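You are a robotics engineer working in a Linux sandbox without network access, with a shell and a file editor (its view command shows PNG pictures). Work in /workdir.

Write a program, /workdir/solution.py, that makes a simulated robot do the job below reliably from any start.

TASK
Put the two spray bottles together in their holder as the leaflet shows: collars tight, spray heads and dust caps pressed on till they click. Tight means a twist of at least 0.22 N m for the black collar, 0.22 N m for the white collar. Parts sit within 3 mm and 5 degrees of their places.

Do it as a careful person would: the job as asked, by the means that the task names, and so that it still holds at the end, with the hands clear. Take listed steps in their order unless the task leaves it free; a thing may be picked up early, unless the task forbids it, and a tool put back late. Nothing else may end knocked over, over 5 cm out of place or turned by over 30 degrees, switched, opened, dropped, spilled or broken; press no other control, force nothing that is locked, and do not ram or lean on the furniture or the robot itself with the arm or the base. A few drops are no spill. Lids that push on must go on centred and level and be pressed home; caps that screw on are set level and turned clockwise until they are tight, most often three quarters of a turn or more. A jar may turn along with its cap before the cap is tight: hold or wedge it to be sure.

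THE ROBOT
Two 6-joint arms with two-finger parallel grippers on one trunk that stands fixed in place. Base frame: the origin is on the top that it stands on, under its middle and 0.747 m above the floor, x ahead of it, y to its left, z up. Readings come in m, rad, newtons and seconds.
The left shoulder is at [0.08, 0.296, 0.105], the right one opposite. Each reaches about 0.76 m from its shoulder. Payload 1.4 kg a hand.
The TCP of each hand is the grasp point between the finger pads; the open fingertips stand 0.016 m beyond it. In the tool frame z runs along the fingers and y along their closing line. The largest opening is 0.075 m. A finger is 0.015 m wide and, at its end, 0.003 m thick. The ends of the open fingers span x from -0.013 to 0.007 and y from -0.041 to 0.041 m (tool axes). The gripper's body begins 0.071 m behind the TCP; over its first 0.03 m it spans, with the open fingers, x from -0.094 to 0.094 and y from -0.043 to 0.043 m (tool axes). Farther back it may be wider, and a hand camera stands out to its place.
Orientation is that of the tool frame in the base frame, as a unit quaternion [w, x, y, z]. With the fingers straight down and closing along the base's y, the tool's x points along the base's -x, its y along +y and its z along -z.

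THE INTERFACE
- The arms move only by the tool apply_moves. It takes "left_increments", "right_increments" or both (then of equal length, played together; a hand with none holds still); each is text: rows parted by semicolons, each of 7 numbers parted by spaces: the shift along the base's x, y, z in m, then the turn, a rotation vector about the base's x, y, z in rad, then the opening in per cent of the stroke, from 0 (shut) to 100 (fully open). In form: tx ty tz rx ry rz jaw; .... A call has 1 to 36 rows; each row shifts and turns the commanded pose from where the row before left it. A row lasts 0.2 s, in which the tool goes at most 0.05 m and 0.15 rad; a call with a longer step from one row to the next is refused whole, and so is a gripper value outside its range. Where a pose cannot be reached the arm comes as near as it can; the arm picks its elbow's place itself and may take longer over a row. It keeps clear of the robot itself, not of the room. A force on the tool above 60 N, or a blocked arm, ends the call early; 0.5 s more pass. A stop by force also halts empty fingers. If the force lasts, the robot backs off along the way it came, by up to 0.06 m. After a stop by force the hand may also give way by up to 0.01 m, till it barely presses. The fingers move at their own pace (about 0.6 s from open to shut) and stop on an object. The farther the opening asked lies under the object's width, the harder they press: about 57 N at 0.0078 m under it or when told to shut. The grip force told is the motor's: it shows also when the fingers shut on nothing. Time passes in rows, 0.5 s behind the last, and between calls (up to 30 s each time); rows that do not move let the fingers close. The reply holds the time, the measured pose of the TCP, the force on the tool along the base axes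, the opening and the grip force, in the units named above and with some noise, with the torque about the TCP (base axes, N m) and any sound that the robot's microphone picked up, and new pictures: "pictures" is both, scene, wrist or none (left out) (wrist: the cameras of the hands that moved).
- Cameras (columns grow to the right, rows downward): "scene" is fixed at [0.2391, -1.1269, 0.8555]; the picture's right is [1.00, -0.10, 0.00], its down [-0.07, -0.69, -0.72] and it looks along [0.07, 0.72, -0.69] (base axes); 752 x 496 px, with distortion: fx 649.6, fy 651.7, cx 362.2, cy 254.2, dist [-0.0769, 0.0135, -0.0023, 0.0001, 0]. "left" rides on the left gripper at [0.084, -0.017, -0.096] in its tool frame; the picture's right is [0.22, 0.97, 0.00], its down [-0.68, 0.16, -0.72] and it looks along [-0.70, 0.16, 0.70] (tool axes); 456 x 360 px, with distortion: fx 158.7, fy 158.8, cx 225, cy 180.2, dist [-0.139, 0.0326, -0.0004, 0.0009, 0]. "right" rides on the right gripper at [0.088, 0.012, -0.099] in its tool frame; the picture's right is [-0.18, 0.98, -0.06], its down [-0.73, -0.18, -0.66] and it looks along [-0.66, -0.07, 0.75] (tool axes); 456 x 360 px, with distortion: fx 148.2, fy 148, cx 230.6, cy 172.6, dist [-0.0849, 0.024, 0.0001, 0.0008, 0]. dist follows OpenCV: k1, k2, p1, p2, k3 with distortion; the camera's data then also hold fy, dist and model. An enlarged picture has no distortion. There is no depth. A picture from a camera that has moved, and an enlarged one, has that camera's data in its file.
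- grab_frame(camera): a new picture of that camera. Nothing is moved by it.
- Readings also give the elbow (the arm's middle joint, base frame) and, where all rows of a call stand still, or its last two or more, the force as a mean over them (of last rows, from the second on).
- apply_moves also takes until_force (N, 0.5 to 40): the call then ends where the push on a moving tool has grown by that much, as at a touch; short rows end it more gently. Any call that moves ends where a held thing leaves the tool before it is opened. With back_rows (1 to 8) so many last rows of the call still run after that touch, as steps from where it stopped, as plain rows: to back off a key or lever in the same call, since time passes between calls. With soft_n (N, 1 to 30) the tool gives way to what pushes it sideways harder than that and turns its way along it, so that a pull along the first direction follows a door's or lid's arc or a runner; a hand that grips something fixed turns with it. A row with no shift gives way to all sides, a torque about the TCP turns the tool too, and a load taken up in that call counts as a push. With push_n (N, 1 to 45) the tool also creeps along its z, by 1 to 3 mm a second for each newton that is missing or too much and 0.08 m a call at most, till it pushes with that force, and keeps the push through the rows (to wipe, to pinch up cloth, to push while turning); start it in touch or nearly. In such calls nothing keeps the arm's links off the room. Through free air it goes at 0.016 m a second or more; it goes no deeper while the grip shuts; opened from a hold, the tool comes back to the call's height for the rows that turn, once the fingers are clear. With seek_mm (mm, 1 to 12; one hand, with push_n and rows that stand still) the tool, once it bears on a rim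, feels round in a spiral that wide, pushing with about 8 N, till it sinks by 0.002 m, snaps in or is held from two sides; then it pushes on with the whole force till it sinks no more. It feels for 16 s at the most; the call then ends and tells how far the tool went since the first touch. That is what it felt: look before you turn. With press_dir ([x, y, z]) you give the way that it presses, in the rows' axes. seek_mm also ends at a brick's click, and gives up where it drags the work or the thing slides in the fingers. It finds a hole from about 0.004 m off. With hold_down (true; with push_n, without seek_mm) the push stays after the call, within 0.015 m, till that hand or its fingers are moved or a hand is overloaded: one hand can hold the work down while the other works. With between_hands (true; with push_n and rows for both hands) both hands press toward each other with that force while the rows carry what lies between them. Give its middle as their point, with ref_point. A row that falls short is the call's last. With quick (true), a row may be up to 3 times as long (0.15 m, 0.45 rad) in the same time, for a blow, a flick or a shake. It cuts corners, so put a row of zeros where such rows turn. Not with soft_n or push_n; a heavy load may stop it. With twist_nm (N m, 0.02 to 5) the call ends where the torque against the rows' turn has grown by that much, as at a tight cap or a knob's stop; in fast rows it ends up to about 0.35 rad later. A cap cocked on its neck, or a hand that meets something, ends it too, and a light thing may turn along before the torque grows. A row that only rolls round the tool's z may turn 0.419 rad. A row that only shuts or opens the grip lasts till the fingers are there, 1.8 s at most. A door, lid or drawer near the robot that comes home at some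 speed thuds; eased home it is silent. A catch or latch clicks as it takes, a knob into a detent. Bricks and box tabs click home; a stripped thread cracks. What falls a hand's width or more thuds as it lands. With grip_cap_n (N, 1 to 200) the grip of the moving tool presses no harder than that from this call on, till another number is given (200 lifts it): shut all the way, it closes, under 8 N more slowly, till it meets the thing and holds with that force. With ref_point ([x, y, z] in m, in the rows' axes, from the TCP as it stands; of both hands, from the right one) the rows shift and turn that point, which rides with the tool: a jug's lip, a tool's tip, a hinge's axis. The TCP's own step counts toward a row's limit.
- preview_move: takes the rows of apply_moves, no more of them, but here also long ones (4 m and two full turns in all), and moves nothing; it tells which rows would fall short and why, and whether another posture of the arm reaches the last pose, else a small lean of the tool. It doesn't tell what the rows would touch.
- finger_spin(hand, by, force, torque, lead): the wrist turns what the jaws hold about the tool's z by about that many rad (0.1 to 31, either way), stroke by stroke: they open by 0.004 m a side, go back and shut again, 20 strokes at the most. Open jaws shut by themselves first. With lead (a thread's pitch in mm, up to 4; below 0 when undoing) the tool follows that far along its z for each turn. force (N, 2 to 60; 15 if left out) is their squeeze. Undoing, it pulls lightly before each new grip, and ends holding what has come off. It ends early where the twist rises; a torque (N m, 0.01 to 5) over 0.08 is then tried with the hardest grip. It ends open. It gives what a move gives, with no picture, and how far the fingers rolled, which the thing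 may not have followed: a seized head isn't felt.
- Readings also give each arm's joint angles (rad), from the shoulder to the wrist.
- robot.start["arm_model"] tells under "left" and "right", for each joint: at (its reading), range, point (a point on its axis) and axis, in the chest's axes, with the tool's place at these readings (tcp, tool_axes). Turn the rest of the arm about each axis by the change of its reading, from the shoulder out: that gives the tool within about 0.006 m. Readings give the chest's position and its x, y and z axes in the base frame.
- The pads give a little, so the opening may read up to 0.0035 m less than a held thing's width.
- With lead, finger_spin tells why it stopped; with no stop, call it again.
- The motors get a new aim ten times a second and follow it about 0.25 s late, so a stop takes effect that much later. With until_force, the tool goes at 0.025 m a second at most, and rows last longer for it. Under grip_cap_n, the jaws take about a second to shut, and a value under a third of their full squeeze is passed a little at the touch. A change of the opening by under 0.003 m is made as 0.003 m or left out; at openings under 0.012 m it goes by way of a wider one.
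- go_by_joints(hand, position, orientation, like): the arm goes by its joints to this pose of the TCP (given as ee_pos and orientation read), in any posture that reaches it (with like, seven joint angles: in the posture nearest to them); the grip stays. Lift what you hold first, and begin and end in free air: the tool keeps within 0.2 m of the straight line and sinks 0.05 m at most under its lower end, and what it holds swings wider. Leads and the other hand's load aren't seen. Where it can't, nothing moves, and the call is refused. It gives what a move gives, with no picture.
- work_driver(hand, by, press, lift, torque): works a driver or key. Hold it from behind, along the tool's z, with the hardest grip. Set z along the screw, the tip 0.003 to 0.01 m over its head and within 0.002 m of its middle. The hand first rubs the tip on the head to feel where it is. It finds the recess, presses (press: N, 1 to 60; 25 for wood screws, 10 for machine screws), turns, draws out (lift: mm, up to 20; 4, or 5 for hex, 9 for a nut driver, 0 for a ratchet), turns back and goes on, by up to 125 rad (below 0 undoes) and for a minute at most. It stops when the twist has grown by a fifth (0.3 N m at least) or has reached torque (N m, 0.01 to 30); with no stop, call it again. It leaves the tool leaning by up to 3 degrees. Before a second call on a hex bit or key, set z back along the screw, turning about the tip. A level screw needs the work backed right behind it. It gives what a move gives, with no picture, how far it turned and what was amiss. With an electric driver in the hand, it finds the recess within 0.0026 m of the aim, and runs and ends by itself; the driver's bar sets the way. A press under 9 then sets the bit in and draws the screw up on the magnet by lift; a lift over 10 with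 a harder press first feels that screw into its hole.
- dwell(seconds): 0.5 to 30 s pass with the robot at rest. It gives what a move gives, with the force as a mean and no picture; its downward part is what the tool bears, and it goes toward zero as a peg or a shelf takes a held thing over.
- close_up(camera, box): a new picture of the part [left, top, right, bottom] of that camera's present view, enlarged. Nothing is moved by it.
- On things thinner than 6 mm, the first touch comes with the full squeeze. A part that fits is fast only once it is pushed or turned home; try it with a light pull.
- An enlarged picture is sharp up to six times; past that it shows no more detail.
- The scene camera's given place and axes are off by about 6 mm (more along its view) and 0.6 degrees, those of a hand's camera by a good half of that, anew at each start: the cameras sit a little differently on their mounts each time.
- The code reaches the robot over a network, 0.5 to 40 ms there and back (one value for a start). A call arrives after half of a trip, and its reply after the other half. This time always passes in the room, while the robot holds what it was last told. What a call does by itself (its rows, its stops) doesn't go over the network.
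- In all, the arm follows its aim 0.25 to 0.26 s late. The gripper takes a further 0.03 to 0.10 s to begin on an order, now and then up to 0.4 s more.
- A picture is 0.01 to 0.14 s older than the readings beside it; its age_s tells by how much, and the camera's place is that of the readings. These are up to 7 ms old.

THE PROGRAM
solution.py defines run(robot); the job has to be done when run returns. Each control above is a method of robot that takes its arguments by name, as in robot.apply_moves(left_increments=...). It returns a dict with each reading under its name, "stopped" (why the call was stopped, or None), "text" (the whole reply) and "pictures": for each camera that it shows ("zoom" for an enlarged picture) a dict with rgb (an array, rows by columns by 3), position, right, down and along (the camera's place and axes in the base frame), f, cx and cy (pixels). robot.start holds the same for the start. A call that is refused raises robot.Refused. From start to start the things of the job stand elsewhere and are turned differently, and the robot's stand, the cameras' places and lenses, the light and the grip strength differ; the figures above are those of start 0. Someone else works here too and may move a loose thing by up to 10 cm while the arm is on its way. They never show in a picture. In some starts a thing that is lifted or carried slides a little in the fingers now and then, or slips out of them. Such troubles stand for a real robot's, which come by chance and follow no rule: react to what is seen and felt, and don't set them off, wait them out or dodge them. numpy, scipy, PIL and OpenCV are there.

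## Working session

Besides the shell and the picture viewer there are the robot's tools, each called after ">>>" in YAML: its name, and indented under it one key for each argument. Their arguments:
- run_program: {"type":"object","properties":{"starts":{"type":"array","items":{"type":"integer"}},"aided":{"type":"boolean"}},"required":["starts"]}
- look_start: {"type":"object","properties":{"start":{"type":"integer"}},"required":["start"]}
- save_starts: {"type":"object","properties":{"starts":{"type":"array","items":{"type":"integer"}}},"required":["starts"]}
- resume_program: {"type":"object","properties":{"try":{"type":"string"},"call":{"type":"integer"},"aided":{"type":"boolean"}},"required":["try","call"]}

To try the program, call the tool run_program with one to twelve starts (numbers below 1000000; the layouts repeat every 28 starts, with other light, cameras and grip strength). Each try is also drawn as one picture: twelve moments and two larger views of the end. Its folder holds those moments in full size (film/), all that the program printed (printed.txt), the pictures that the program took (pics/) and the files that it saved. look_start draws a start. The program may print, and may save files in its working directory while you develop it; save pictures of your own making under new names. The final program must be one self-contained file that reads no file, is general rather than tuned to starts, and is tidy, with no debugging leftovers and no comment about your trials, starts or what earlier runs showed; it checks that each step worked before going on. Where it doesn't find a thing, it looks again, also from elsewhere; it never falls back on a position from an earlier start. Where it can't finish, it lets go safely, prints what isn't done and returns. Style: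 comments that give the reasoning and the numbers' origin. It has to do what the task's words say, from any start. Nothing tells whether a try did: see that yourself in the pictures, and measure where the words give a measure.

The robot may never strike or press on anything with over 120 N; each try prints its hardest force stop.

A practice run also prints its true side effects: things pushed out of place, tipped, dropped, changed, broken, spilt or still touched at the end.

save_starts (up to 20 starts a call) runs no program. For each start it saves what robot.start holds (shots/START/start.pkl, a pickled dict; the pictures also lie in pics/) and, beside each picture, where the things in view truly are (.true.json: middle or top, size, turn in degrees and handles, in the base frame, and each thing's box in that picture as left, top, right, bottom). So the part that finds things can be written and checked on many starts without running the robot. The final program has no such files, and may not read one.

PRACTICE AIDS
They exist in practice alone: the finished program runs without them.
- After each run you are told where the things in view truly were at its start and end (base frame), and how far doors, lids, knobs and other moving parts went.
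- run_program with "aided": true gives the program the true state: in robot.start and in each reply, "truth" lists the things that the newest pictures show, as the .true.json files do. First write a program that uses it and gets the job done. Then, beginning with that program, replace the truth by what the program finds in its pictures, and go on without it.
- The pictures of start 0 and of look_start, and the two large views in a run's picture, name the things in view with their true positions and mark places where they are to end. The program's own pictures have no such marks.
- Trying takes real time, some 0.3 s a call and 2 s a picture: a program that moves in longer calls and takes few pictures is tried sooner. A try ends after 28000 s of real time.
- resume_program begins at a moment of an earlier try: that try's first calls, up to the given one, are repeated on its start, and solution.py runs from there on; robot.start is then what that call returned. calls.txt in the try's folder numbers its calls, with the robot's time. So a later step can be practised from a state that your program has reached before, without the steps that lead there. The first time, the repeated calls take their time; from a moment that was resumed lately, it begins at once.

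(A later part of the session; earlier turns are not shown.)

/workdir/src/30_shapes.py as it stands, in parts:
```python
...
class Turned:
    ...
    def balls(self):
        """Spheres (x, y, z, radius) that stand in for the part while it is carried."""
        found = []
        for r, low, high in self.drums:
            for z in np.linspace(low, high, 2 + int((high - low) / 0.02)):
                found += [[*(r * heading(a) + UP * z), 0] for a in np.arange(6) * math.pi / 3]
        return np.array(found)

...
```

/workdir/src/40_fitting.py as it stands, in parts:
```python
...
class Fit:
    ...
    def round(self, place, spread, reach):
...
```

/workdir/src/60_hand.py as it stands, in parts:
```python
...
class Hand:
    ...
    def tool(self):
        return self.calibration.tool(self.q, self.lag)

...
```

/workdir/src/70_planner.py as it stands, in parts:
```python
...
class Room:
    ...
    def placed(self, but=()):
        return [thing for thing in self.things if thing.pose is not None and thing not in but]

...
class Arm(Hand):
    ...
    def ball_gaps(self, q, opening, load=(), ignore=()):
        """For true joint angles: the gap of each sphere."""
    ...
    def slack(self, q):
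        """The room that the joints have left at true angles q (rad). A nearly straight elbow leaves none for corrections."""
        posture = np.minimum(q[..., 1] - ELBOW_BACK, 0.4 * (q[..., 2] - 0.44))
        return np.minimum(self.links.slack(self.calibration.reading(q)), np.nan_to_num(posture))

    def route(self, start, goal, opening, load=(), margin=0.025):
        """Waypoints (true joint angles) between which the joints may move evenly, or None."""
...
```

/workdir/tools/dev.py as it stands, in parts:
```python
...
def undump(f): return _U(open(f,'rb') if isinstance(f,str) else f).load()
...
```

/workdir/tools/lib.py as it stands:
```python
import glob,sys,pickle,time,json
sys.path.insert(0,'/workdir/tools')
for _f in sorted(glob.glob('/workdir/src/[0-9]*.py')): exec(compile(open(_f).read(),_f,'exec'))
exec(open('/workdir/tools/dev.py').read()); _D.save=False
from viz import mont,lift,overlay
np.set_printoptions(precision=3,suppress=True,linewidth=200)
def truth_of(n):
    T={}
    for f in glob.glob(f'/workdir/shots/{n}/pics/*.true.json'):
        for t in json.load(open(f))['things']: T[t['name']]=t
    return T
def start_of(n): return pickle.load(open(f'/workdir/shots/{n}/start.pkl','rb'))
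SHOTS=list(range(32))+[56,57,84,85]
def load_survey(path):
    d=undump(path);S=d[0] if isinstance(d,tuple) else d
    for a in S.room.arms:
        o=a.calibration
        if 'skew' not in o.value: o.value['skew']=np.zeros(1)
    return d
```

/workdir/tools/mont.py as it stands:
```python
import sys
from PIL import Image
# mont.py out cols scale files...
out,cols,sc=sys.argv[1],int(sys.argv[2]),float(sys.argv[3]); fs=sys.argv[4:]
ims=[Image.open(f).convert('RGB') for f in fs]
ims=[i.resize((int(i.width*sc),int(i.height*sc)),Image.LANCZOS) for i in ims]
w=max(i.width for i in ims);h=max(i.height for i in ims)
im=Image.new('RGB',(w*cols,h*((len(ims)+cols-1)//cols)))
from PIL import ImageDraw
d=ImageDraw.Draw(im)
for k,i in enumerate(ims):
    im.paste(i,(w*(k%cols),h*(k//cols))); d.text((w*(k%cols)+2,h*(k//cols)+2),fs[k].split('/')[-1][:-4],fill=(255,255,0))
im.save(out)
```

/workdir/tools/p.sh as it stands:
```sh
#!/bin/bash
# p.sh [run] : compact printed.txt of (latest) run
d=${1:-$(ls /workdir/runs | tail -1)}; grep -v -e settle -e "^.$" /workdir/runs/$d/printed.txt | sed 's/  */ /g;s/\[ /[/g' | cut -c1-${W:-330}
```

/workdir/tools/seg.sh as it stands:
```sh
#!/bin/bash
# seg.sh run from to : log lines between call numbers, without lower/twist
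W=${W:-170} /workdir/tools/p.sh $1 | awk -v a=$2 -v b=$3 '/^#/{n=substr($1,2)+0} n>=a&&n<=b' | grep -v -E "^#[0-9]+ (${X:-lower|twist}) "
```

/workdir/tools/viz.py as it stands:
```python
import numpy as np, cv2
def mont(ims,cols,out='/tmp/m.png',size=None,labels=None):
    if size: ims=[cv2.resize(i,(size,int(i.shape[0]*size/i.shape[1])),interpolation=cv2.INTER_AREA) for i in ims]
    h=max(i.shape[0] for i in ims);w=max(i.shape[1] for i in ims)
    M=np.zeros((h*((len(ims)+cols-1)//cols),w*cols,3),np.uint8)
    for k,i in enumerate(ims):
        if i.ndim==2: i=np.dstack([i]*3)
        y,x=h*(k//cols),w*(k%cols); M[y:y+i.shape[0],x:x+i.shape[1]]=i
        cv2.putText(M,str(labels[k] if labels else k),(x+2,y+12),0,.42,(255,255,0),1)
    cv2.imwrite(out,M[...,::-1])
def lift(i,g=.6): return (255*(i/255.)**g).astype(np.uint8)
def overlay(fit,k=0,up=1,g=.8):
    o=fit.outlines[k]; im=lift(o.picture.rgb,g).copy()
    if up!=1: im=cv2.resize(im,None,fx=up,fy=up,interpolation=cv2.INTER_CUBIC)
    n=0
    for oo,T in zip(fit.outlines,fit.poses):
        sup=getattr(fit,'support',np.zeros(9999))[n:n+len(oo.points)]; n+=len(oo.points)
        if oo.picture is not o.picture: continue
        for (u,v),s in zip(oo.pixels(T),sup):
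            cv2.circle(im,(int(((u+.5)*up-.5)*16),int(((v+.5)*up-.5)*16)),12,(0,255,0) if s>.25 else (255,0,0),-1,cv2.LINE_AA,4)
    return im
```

View /tmp/m.png

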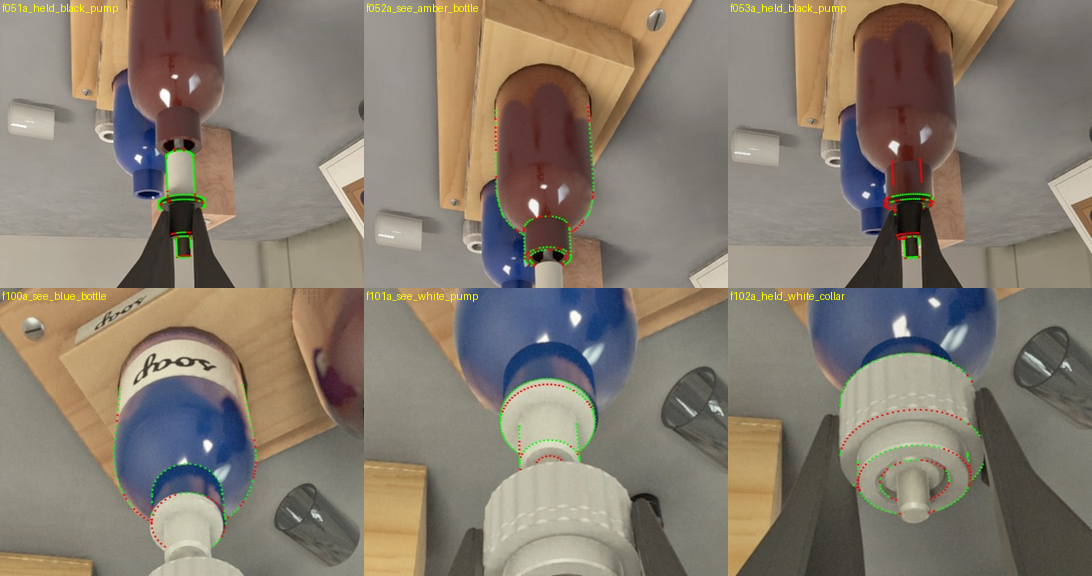

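```bash
cd /workdir && cat > tools/stat.py <<'E'
import sys,re,glob,collections,numpy as np
d=collections.defaultdict(list)
for pat in sys.argv[2:]:
  for f in glob.glob('/workdir/runs/%s*/printed.txt'%pat):
    for l in open(f):
        m=re.match(r'#\d+ (%s) (\w+ \w+) \[f\d+ s([\d.]+)'%sys.argv[1],l)
        if m: d[m.group(1)+' '+' '.join(m.group(2).split()[::-1])].append(float(m.group(3)))
for k in sorted(d): v=np.sort(d[k]);print(k,len(v),'low',v[:6],'med',np.median(v))
E
python tools/stat.py held 033; tools/seg.sh 033_start16 1880 1912 | cut -c1-130; X='lower' tools/seg.sh 033_start16 785 802 | cut -c1-130
```

```text
held bottle amber 37 low [0.33 0.38 0.39 0.4  0.41 0.42] med 0.49
held bottle blue 46 low [0.43 0.44 0.44 0.46 0.46 0.47] med 0.53
held cap clear 11 low [0.31 0.38 0.38 0.4  0.41 0.52] med 0.52
held cap grey 11 low [0.38 0.43 0.44 0.48 0.64 0.67] med 0.67
held collar black 15 low [0.49 0.51 0.52 0.52 0.52 0.54] med 0.54
held collar white 18 low [0.15 0.38 0.45 0.46 0.46 0.47] med 0.505
held head black 20 low [0.52 0.52 0.52 0.53 0.53 0.54] med 0.645
held head white 16 low [0.58 0.59 0.59 0.59 0.6  0.6 ] med 0.65
held pump black 16 low [0.28 0.4  0.4  0.43 0.55 0.58] med 0.635
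held pump white 16 low [0.44 0.45 0.49 0.49 0.51 0.52] med 0.55
#1880 held clear cap [f257 s0.38 sh0.68 su1.6] [1.5 0.69 -3.07 -12.09 179.6 11.83] w 23.200
#1881 see blue bottle [f258 s0.52 sh0.70 su0.0] [-0.16 0.96 0. 1.07] [276.64 -310.84 7.62]
#1901 held clear cap [f259 s0.38 sh0.55 su0.5] [0.13 0.01 -0.24 -0.68 1.75 0.98] w 23.600
#1901 LEFT clear cap -0.539 [2.5 0.16 -0.46] [0. 0. 0.] False
#1904 pressing 0.780 right [-0.05 -0.26 1.97 1.19 1.55 -0.05] [0.26 0. -0.97]
clear cap: there is no clear way for the right arm
#1904 TROUBLE TRUE [0.291, -0.314, 0.112] z[0.095, 0.128] yaw 168 tilt 0
#1906 see amber bottle None
#1907 see amber bottle None
#1908 see amber bottle None
#1909 see blue bottle [f260 s0.49 sh0.43 su1.3] [-0.93 -0.25 -2.6 1.08] [276.65 -311.19 5.15]
CHECKPOINT bottle0_1909 1909 real 2953
#1911 scan 0 ['amber bottle']
#1912 scan 1 ['amber bottle']
#785 twist 1.300 0.041 0.016 [0.9 -0.3 -0.4] 25.500
#787 held blue bottle [f131 s0.48 sh0.84 su0.5] [0.09 0.09 -0.03 2.19 -14.68 -0.07] w 25.500
#789 presented [f132 s0.61 sh0.99 su0.5] [2.37 -1.94 -0.61 -3.45 -4.19 -18.29]
#797 twist -1.040 0.234 0.206 [0.8 -0.1 -2.8] 25.500
#798 twist -0.990 0.258 0.218 [-0.2 -1.9 -1.7] 25.500
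#799 twist -0.940 0.335 0.301 [1.1 -0.1 -2. ] 25.500
#800 twist -0.890 0.358 0.328 [-0.4 -0.7 -2.2] 25.500
#802 held blue bottle [f133 s0.59 sh0.85 su1.4] [0.41 -0.05 -0.5 -8.36 11.53 0.24] w 25.500
white collar: a pose is out of reach
```

```bash
cd /workdir && W=120 tools/seg.sh 033_start20 1080 1300 | grep -v scan | head -50; grep -n "scan\|found" runs/033_start20/printed.txt | head -14 | cut -c1-150
```

```text
#1082 see clear cap [f167 s0.07 sh1.00 su1.3] [-0.79 3.66 -2.49 -39.02] [f168 s0.05 sh1.00 su0.8] [5.9 -8.88 1.33 -43.95
#1095 is clear cap [f170 s0.57 sh1.00 su1.3]
#1095 found clear cap [-89.44 -275.39 13.14] [0.6 0.8 0. ] TRUE [0.224, -0.475, 0.003] z[-0.009, 0.015] yaw -155 tilt 90
#1098 see clear cap [f171 s0.17 sh1.00 su0.8] [-8.92 -18.48 0.97 -25.96] [f172 s0.15 sh1.00 su0.9] [-9.29 -19.03 1.21 -2
#1113 is clear cap [f174 s0.57 sh1.00 su1.7]
#1113 found clear cap [-362.07 -84.98 12.12] [-0.07 -1. 0. ] TRUE [0.224, -0.475, 0.003] z[-0.009, 0.015] yaw -155 tilt 
#1115 see clear cap [f175 s0.10 sh1.00 su0.9] [5.75 3.98 -1.73 -82.12] [f176 s0.10 sh1.00 su0.5] [6.78 2.29 0.06 -115.22
#1138 is clear cap [f179 s0.44 sh0.87 su1.0]
#1138 found clear cap [12.52 -205.69 11.57] [-0. -1. 0.] TRUE [0.224, -0.475, 0.003] z[-0.009, 0.015] yaw -155 tilt 90
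#1140 see clear cap [f180 s0.23 sh0.98 su0.2] [-3.27 -5.03 -0.12 6.88] [f181 s0.17 sh0.96 su0.2] [-3.24 -4.36 -0.23 5.7 
clear cap: the clear cap is not found
#1140 TROUBLE TRUE [0.224, -0.475, 0.003] z[-0.009, 0.015] yaw -155 tilt 90
#1143 see amber bottle [f182 s0.47 sh0.34 su0.5] [1.1 0.48 -0.95 0.8 ] [289.58 -305.48 6.74]
#1144 see blue bottle [f183 s0.65 sh0.09 su0.0] [0.45 -1.16 0. 0. ] [338.3 -346.04 7.69]
#1146 see blue bottle [f184 s0.52 sh0.73 su0.4] [0.22 -0.91 0.85 1.2 ] [338.08 -345.8 8.54]
CHECKPOINT cap1_1146 1146 real 1777
#1188 is clear cap [f188 s0.59 sh0.91 su0.6]
#1188 found clear cap [14.55 -202.23 12.03] [1. 0.01 0. ] TRUE [0.224, -0.475, 0.003] z[-0.009, 0.015] yaw -155 tilt 90
#1190 see clear cap [f189 s0.32 sh0.75 su0.4] [11.76 0.67 0.04 -1.06] [f190 s0.28 sh0.76 su0.4] [11.57 0.67 0.06 -1.31] 
#1258 is clear cap [f195 s0.65 sh1.00 su1.0]
#1258 found clear cap [67.97 -448.27 10.41] [-0.56 -0.83 0. ] TRUE [0.224, -0.475, 0.003] z[-0.009, 0.015] yaw -155 tilt
#1260 see clear cap [f196 s0.14 sh1.00 su1.3] [-13.07 -2.8 -2.45 -27.16] [f197 s0.14 sh1.00 su1.2] [-12.95 -2.66 -2.28 -
#1267 is clear cap [f199 s0.48 sh1.00 su2.1]
#1267 found clear cap [229.44 -691.57 12.67] [0.66 0.75 0. ] TRUE [0.224, -0.475, 0.003] z[-0.009, 0.015] yaw -155 tilt 
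#1269 see clear cap [f200 s0.16 sh1.00 su0.4] [10.99 0.97 0.02 55.72] [f201 s0.17 sh1.00 su0.4] [10.91 0.87 0.06 55.74] 
#1274 is clear cap [f203 s0.52 sh1.00 su0.8]
#1274 found clear cap [367.84 -667.69 10.34] [-0.62 -0.78 0. ] TRUE [0.224, -0.475, 0.003] z[-0.009, 0.015] yaw -155 til
#1276 see clear cap [f204 s0.06 sh1.00 su0.5] [7.86 8.57 -0.31 -55.14] [f205 s0.06 sh1.00 su0.6] [4.1 11.96 -0.74 -15.94
clear cap: the clear cap is not found
#1276 TROUBLE TRUE [0.224, -0.475, 0.003] z[-0.009, 0.015] yaw -155 tilt 90
#1279 see amber bottle [f206 s0.44 sh0.54 su0.9] [0.06 -0.81 1.72 0.83] [288.54 -306.77 9.41]
#1280 see blue bottle [f207 s0.51 sh0.73 su0.8] [-0.21 -0.8 1.61 0.67] [337.65 -345.68 9.3 ]
CHECKPOINT cap1_1280 1280 real 1948
#1285 is clear cap [f209 s0.49 sh1.00 su2.2]
#1285 found clear cap [208.91 -476.95 12.21] [-0.92 -0.4 0. ] TRUE [0.224, -0.475, 0.003] z[-0.009, 0.015] yaw -155 tilt
#1287 see clear cap [f210 s0.59 sh1.00 su0.2] [-2.39 2.79 0.26 28.02] [f211 s0.31 sh1.00 su0.8] [-2.9 2.88 1.65 32.82] [
#1289 see clear cap [f212 s0.54 sh1.00 su0.1] [0.82 -0.43 -0.12 0.21] [f213 s0.43 sh1.00 su0.1] [0.82 -0.43 -0.08 -0.15]
#1289 lead 0.403
#1289 plan clear cap right goal 1 tilt 55 w 0.025 costs [0.44 0.1 0.48 0. ] play 0.012
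#1291 see clear cap [f214 s0.88 sh1.00 su0.6] [-0.14 -0.26 0.55 -0.58] [221.83 -468.01 12.91]
#1294 see clear cap [f215 s0.86 sh1.00 su0.1] [-0.15 0.53 0.14 0.79] [221.67 -467.46 13.04]
22:#60 found rack [ 471.68 -468.16   41.8 ] [0. 0. 1.] TRUE [0.487, -0.471, 0.033] z[-0.009, 0.076] yaw -33 tilt 0
24:#61 found black pump [ 494.94 -483.31   56.98] [0. 0. 1.] TRUE [0.511, -0.486, 0.048] z[-0.002, 0.099] yaw 176 tilt 0
26:#62 found white pump [ 448.02 -453.34   57.77] [0. 0. 1.] TRUE [0.464, -0.456, 0.048] z[-0.002, 0.099] yaw -93 tilt 0
28:#63 found blue bottle [ 225.92 -410.43   43.03] [0. 0. 1.] TRUE [0.242, -0.411, 0.034] z[-0.009, 0.078] yaw 42 tilt 0
30:#64 found grey cap [ 338.21 -178.7    11.47] [0.9  0.44 0.  ] TRUE [0.342, -0.558, 0.003] z[-0.009, 0.015] yaw -38 tilt 90
32:#74 found clear cap [  31.46 -424.96   11.6 ] [ 0.01 -1.    0.  ] TRUE [0.224, -0.475, 0.003] z[-0.009, 0.015] yaw -155 tilt 90
34:#75 found white head [ 460.5  -391.1     7.38] [0. 0. 1.] TRUE [0.477, -0.394, -0.003] z[-0.009, 0.004] yaw 68 tilt 0
36:#76 found black head [ 129.4  -286.55    5.44] [0. 0. 1.] TRUE [0.148, -0.287, -0.003] z[-0.009, 0.004] yaw -145 tilt 0
38:#80 found white collar [ 566.11 -455.12    9.36] [0. 0. 1.] TRUE [0.582, -0.459, 0.0] z[-0.009, 0.01] yaw -128 tilt 0
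39:#80 scan 0 ['amber bottle', 'black collar']
41:#92 found black collar [ 267.78 -478.14    8.73] [0. 0. 1.] TRUE [0.283, -0.479, 0.0] z[-0.009, 0.01] yaw 145 tilt 0
42:#105 scan 1 ['amber bottle']
44:#116 found amber bottle [ 341.61 -179.5    45.22] [0. 0. 1.] TRUE [0.361, -0.181, 0.034] z[-0.009, 0.078] yaw -134 tilt 0
45:#116 scan 2 []
```

```bash
cd /workdir && python tools/mont.py /tmp/m.png 6 0.45 $(ls runs/033_start20/f*is_*cap* runs/033_start16/f*is_*cap* runs/033_start15/f*is_*cap*| head -36); ls runs/033_start20/f*is_*cap* runs/033_start16/f*is_*cap* runs/033_start15/f*is_*cap* | wc -l
```

```text
19
```

View /tmp/m.png

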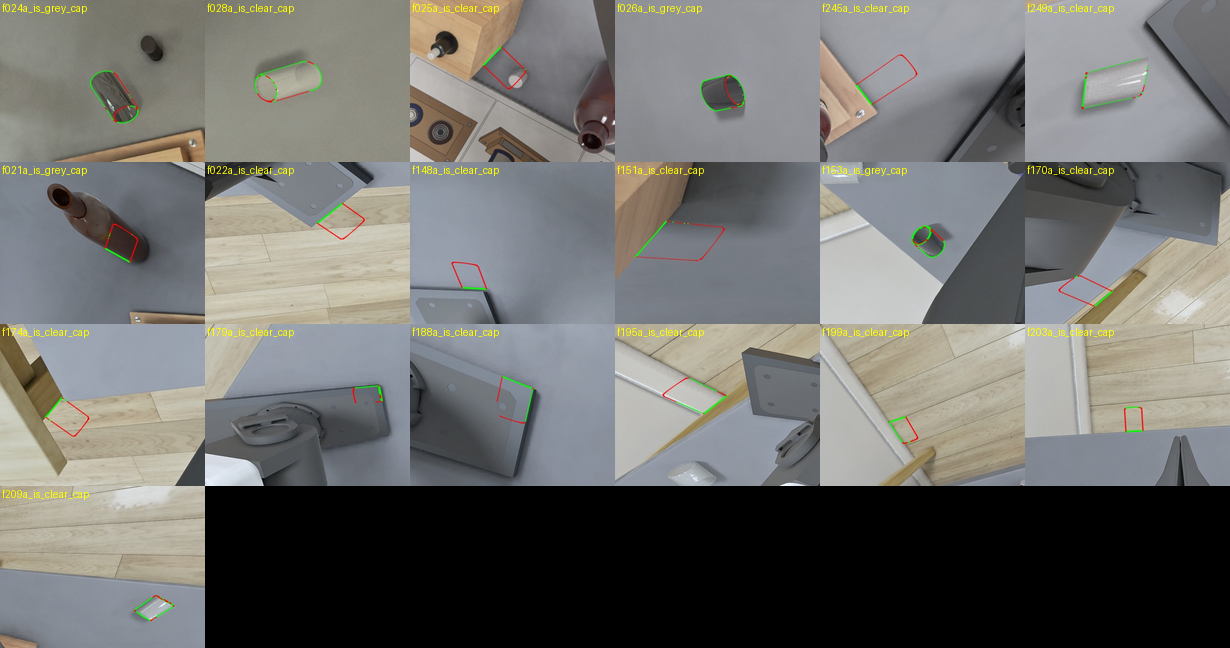

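```bash
cd /workdir && cat > /tmp/a.py <<'E'
exec(open('/workdir/tools/lib.py').read())
S=undump('runs/033_start16/ck_bottle0_1909.pkl');a=S.worker
print(a.joints,a.opening,a.asked_opening,a.tool[:3,3],S.room.unseen,a.slack(a.joints))
g=a.ball_gaps(a.joints,a.opening);i=np.argsort(g)[:8];print(i,g[i],len(g))
c=np.vstack(a.balls(a.joints,a.opening)[1]);print(c[i[:3]])
print([(t.name,(t.middle*1e3).round()) for t in S.room.placed()])
goal=np.array([-0.05,-0.26,1.97,1.19,1.55,-0.05]);g2=a.ball_gaps(goal,a.opening);print(np.sort(g2)[:5],np.argsort(g2)[:5])
for m in (.025,.012): t=time.time();print(m,a.route(a.joints,goal,a.opening,margin=m) is not None,time.time()-t)
E
python /tmp/a.py; grep TROUBLE runs/033_start8/printed.txt | sed -n 2p; W=150 X='lower|scan' tools/seg.sh 033_start15 525 760 | tail -22; python tools/mont.py /tmp/m.png 4 0.6 runs/033_start8/f05[78]a_* runs/033_start15/f103a* $(ls runs/033_start15/f1*held_blue* | tail -1)
```

```text
[ 0.066 -0.988  2.423  0.739  1.755  0.16 ] 0.0076 0.0 [ 0.266 -0.31   0.175] 0.0 0.26238472239775557
[58 47 17  0 19  2 18  1] [0.022 0.026 0.03  0.03  0.036 0.036 0.039 0.039] 61
[[-0.03  -0.305  0.175]
 [ 0.139 -0.266  0.161]
 [ 0.274 -0.315  0.162]]
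[('mast', array([ 0.,  0., 50.])), ('left foot', array([ 60., 300.,  72.])), ('right foot', array([  60., -300.,   72.])), ('holder', array([ 254., -290.,   12.])), ('leaflet', array([451., -54., 124.])), ('black head', array([ 231., -270.,  118.])), ('grey cap', array([ 230., -271.,  114.])), ('blue bottle', array([ 277., -311.,   60.])), ('white head', array([ 276., -312.,  119.])), ('clear cap', array([ 277., -311.,  115.])), ('rack', array([ 439., -301.,   40.]))]
[-0.003 -0.003  0.     0.     0.008] [17  0 18  1 19]
0.025 False 5.8800435066223145
0.012 True 0.005254507064819336
#716 TROUBLE TRUE [0.249, -0.114, -0.002] z[-0.021, 0.016] yaw 15 tilt 84
#659 pump [f123 s0.08 sh0.30 su0.3]
#660 pump [f124 s0.07 sh0.53 su0.2]
#662 is blue bottle [f126 s0.50 sh1.00 su1.2]
#662 found blue bottle [223.76 -196.36 24.59] [0.86 0.51 0. ] TRUE [0.225, -0.194, 0.014] z[-0.014, 0.042] yaw -60 tilt 91
#678 see blue bottle [f127 s0.42 sh0.89 su0.6] [2.57 0.14 -1.25 -4.33] [186.26 -219.56 23.34]
#680 see blue bottle [f128 s0.42 sh1.00 su1.4] [-0.66 -1.63 -2.7 -6.11] [185.46 -220.94 20.64]
#680 lead 0.000
#680 plan blue bottle right goal 10 tilt 75 w 0.044 costs [0.11 0.18 0.65 2.12] play 0.012
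#682 see blue bottle [f129 s0.47 sh1.00 su0.4] [-0.96 -0.13 -0.4 5.09] [184.62 -221.28 20.24]
#685 see blue bottle [f130 s0.45 sh1.00 su0.3] [0.29 0.07 0.25 0.64] [184.92 -221.23 20.49]
#693 held blue bottle [f131 s0.46 sh0.81 su1.5] [0.06 -0.97 -0.63 -1.1 13.01 3.52] w 43.300
#696 held blue bottle [f132 s0.48 sh0.80 su1.2] [-0.49 0.22 -0.09 1.27 -24.07 -4.6 ] w 43.300
#711 see blue bottle [f133 s0.22 sh0.74 su1.5] [4.51 -7.36 -2.99 -12.64] [231.44 -180.61 19.47]
#715 pump None
#716 pump None
#718 is blue bottle [f135 s0.42 sh1.00 su1.2]
#718 found blue bottle [173.95 -178.83 24.96] [-1. 0.02 0. ] TRUE [0.175, -0.177, 0.014] z[-0.014, 0.042] yaw 89 tilt 91
#735 see blue bottle [f136 s0.28 sh1.00 su1.0] [-0.56 -1.63 -1.95 23.44] [219.75 -180.15 23.01]
#739 pump None
#740 pump None
#757 pump None
#758 pump None
```

View /tmp/m.png

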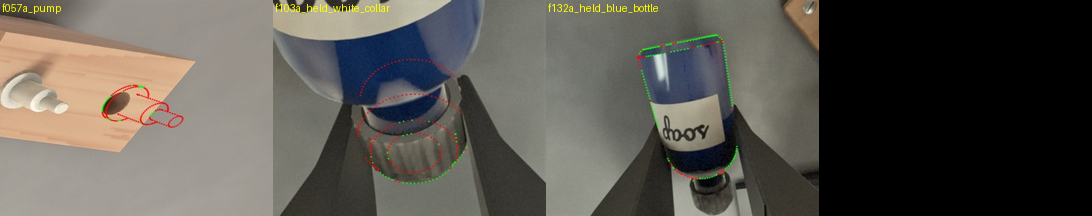

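```bash
cd /workdir && W=110 X='lower|scan|held|see' tools/seg.sh 033_start16 1605 1674 | cut -c1-100 | awk 'NR%2==0 || !/press [0-9]/'; grep "LEFT" runs/033_start20/printed.txt | tr -s ' ' | cut -c1-90 | grep -v "bottle\|pump"
```

```text
#1606 press 15 [0.74 -0.86 -2.3 2.3 5.94 -1.64] [-1.3 0.8 14.7]
#1608 press 21 [0.37 -1.15 -4.25 2.26 16.05 -1.73] [-0.8 0.6 21. ]
#1610 LEFT white head 4.935 [1.65 -0.64 2.99] [0. 0. 0.] False
#1613 pressing 0.656 right [-0.05 -0.18 1.92 1.24 1.56 -0.05] [0.17 0. -0.98]
#1627 touch 3.442
#1628 press 6 [0.23 0.13 -0.69 2.24 0.01 -0.07] [-1.4 -0.1 7.4]
#1630 press 12 [-0.06 -0.25 -1.19 2.36 -0.02 -0.07] [-0.2 0.4 13.5]
#1632 press 18 [-0.06 -0.14 -1.86 6.17 7.94 2.09] [-0.3 1.2 17.5]
#1634 press 24 [0.34 0.11 -3.45 10.2 14.2 -0.8 ] [-0.3 2.2 21.4]
#1636 press 30 [2.65 0.26 -7.77 10.22 12.28 -4.07] [-1.8 0.7 25.9]
#1638 press 36 [2.75 0.46 -8.43 12.33 14.3 -5.96] [-2.2 -0.1 31. ]
#1640 press 42 [2.45 0.35 -8.94 10.17 14.28 -4.08] [-1.4 0.8 35.8]
white head: the white head has not clicked
#1643 TROUBLE TRUE [0.292, -0.315, 0.117] z[0.108, 0.127] yaw -25 tilt 18
CHECKPOINT head1_1646 1646 real 2544
#1646 pressing 0.657 right [-0.06 -0.18 1.92 1.24 1.56 -0.05] [0.17 0. -0.98]
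#1661 touch 4.492
#1663 press 9 [1.01 -0.1 -0.97 -0.02 2. -0.02] [-1.4 0. 9.9]
#1665 press 15 [0.51 -0.21 -1.38 -0.22 7.95 1.86] [-0.2 0.4 15.1]
#1667 press 21 [0.67 -0.08 -2.35 -0.55 9.98 1.53] [-1.2 -0.3 20.9]
#1669 press 27 [-4.25 -0.32 -7.02 3.41 46.16 1.68] [-2.1 -0.2 23.1]
#1671 press 33 [-6.05 -0.42 -8.6 3.48 54.31 -1.76] [-0.9 0. 27.4]
#1672 >> apply_moves heard: snap
#1672 press 36 [-5.82 -0.48 -11.27 3.47 56.3 -1.1 ] [-1.7 2.1 27.7]
CHECKPOINT cap0_1674 1674 real 2570
#348 LEFT black collar 1.732 [ 0.35 -0.15 1.81] [0. 0. 0.] False
#362 LEFT black collar 2.062 [-0.91 -0.93 2.08] [-1. -0.46 0. ] False
#375 LEFT black collar 0.486 [0.65 0.57 0.56] [1. 0.46 0. ] False
#552 LEFT white collar -0.185 [ 1.48 -0.07 -0.21] [0. 0. 0.] False
#744 LEFT black head 6.980 [ 0.39 -1.32 6.01] [0. 0. 0.] False
#763 LEFT black head 6.140 [ 1.11 -2. 5.86] [-0.3 -1.06 0. ] False
#781 LEFT black head 6.053 [ 2.01 -1.13 5.95] [0.3 1.06 0. ] False
#799 LEFT black head 5.929 [ 0.99 -0.16 5.65] [-1.06 0.3 0. ] False
#818 LEFT black head 6.148 [ 2.86 -1.08 6.05] [ 1.06 -0.3 0. ] False
#837 LEFT black head 6.291 [ 1.8 -3.44 6.03] [-0.59 -2.12 0. ] False
#852 LEFT black head 6.264 [1.82 0.03 5.57] [0.59 2.12 0. ] False
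#872 LEFT black head 5.973 [0.28 0.12 3.51] [0. 0. 0.] True
#912 LEFT white head 4.606 [1.01 0.66 0.13] [0. 0. 0.] True
#1029 LEFT grey cap 4.989 [1.39 1.19 5. ] [0. 0. 0.] False
#1047 LEFT grey cap 3.679 [0.46 0.88 3.79] [-0.92 0.6 0. ] False
#1058 LEFT grey cap 1.383 [ 1.6 -0.33 1.41] [ 0.92 -0.6 0. ] False
#1325 LEFT clear cap 5.036 [-1.67 0.51 4.52] [0. 0. 0.] False
#1342 LEFT clear cap 0.768 [0.5 0.28 0.79] [-1.07 0.25 0. ] False
```

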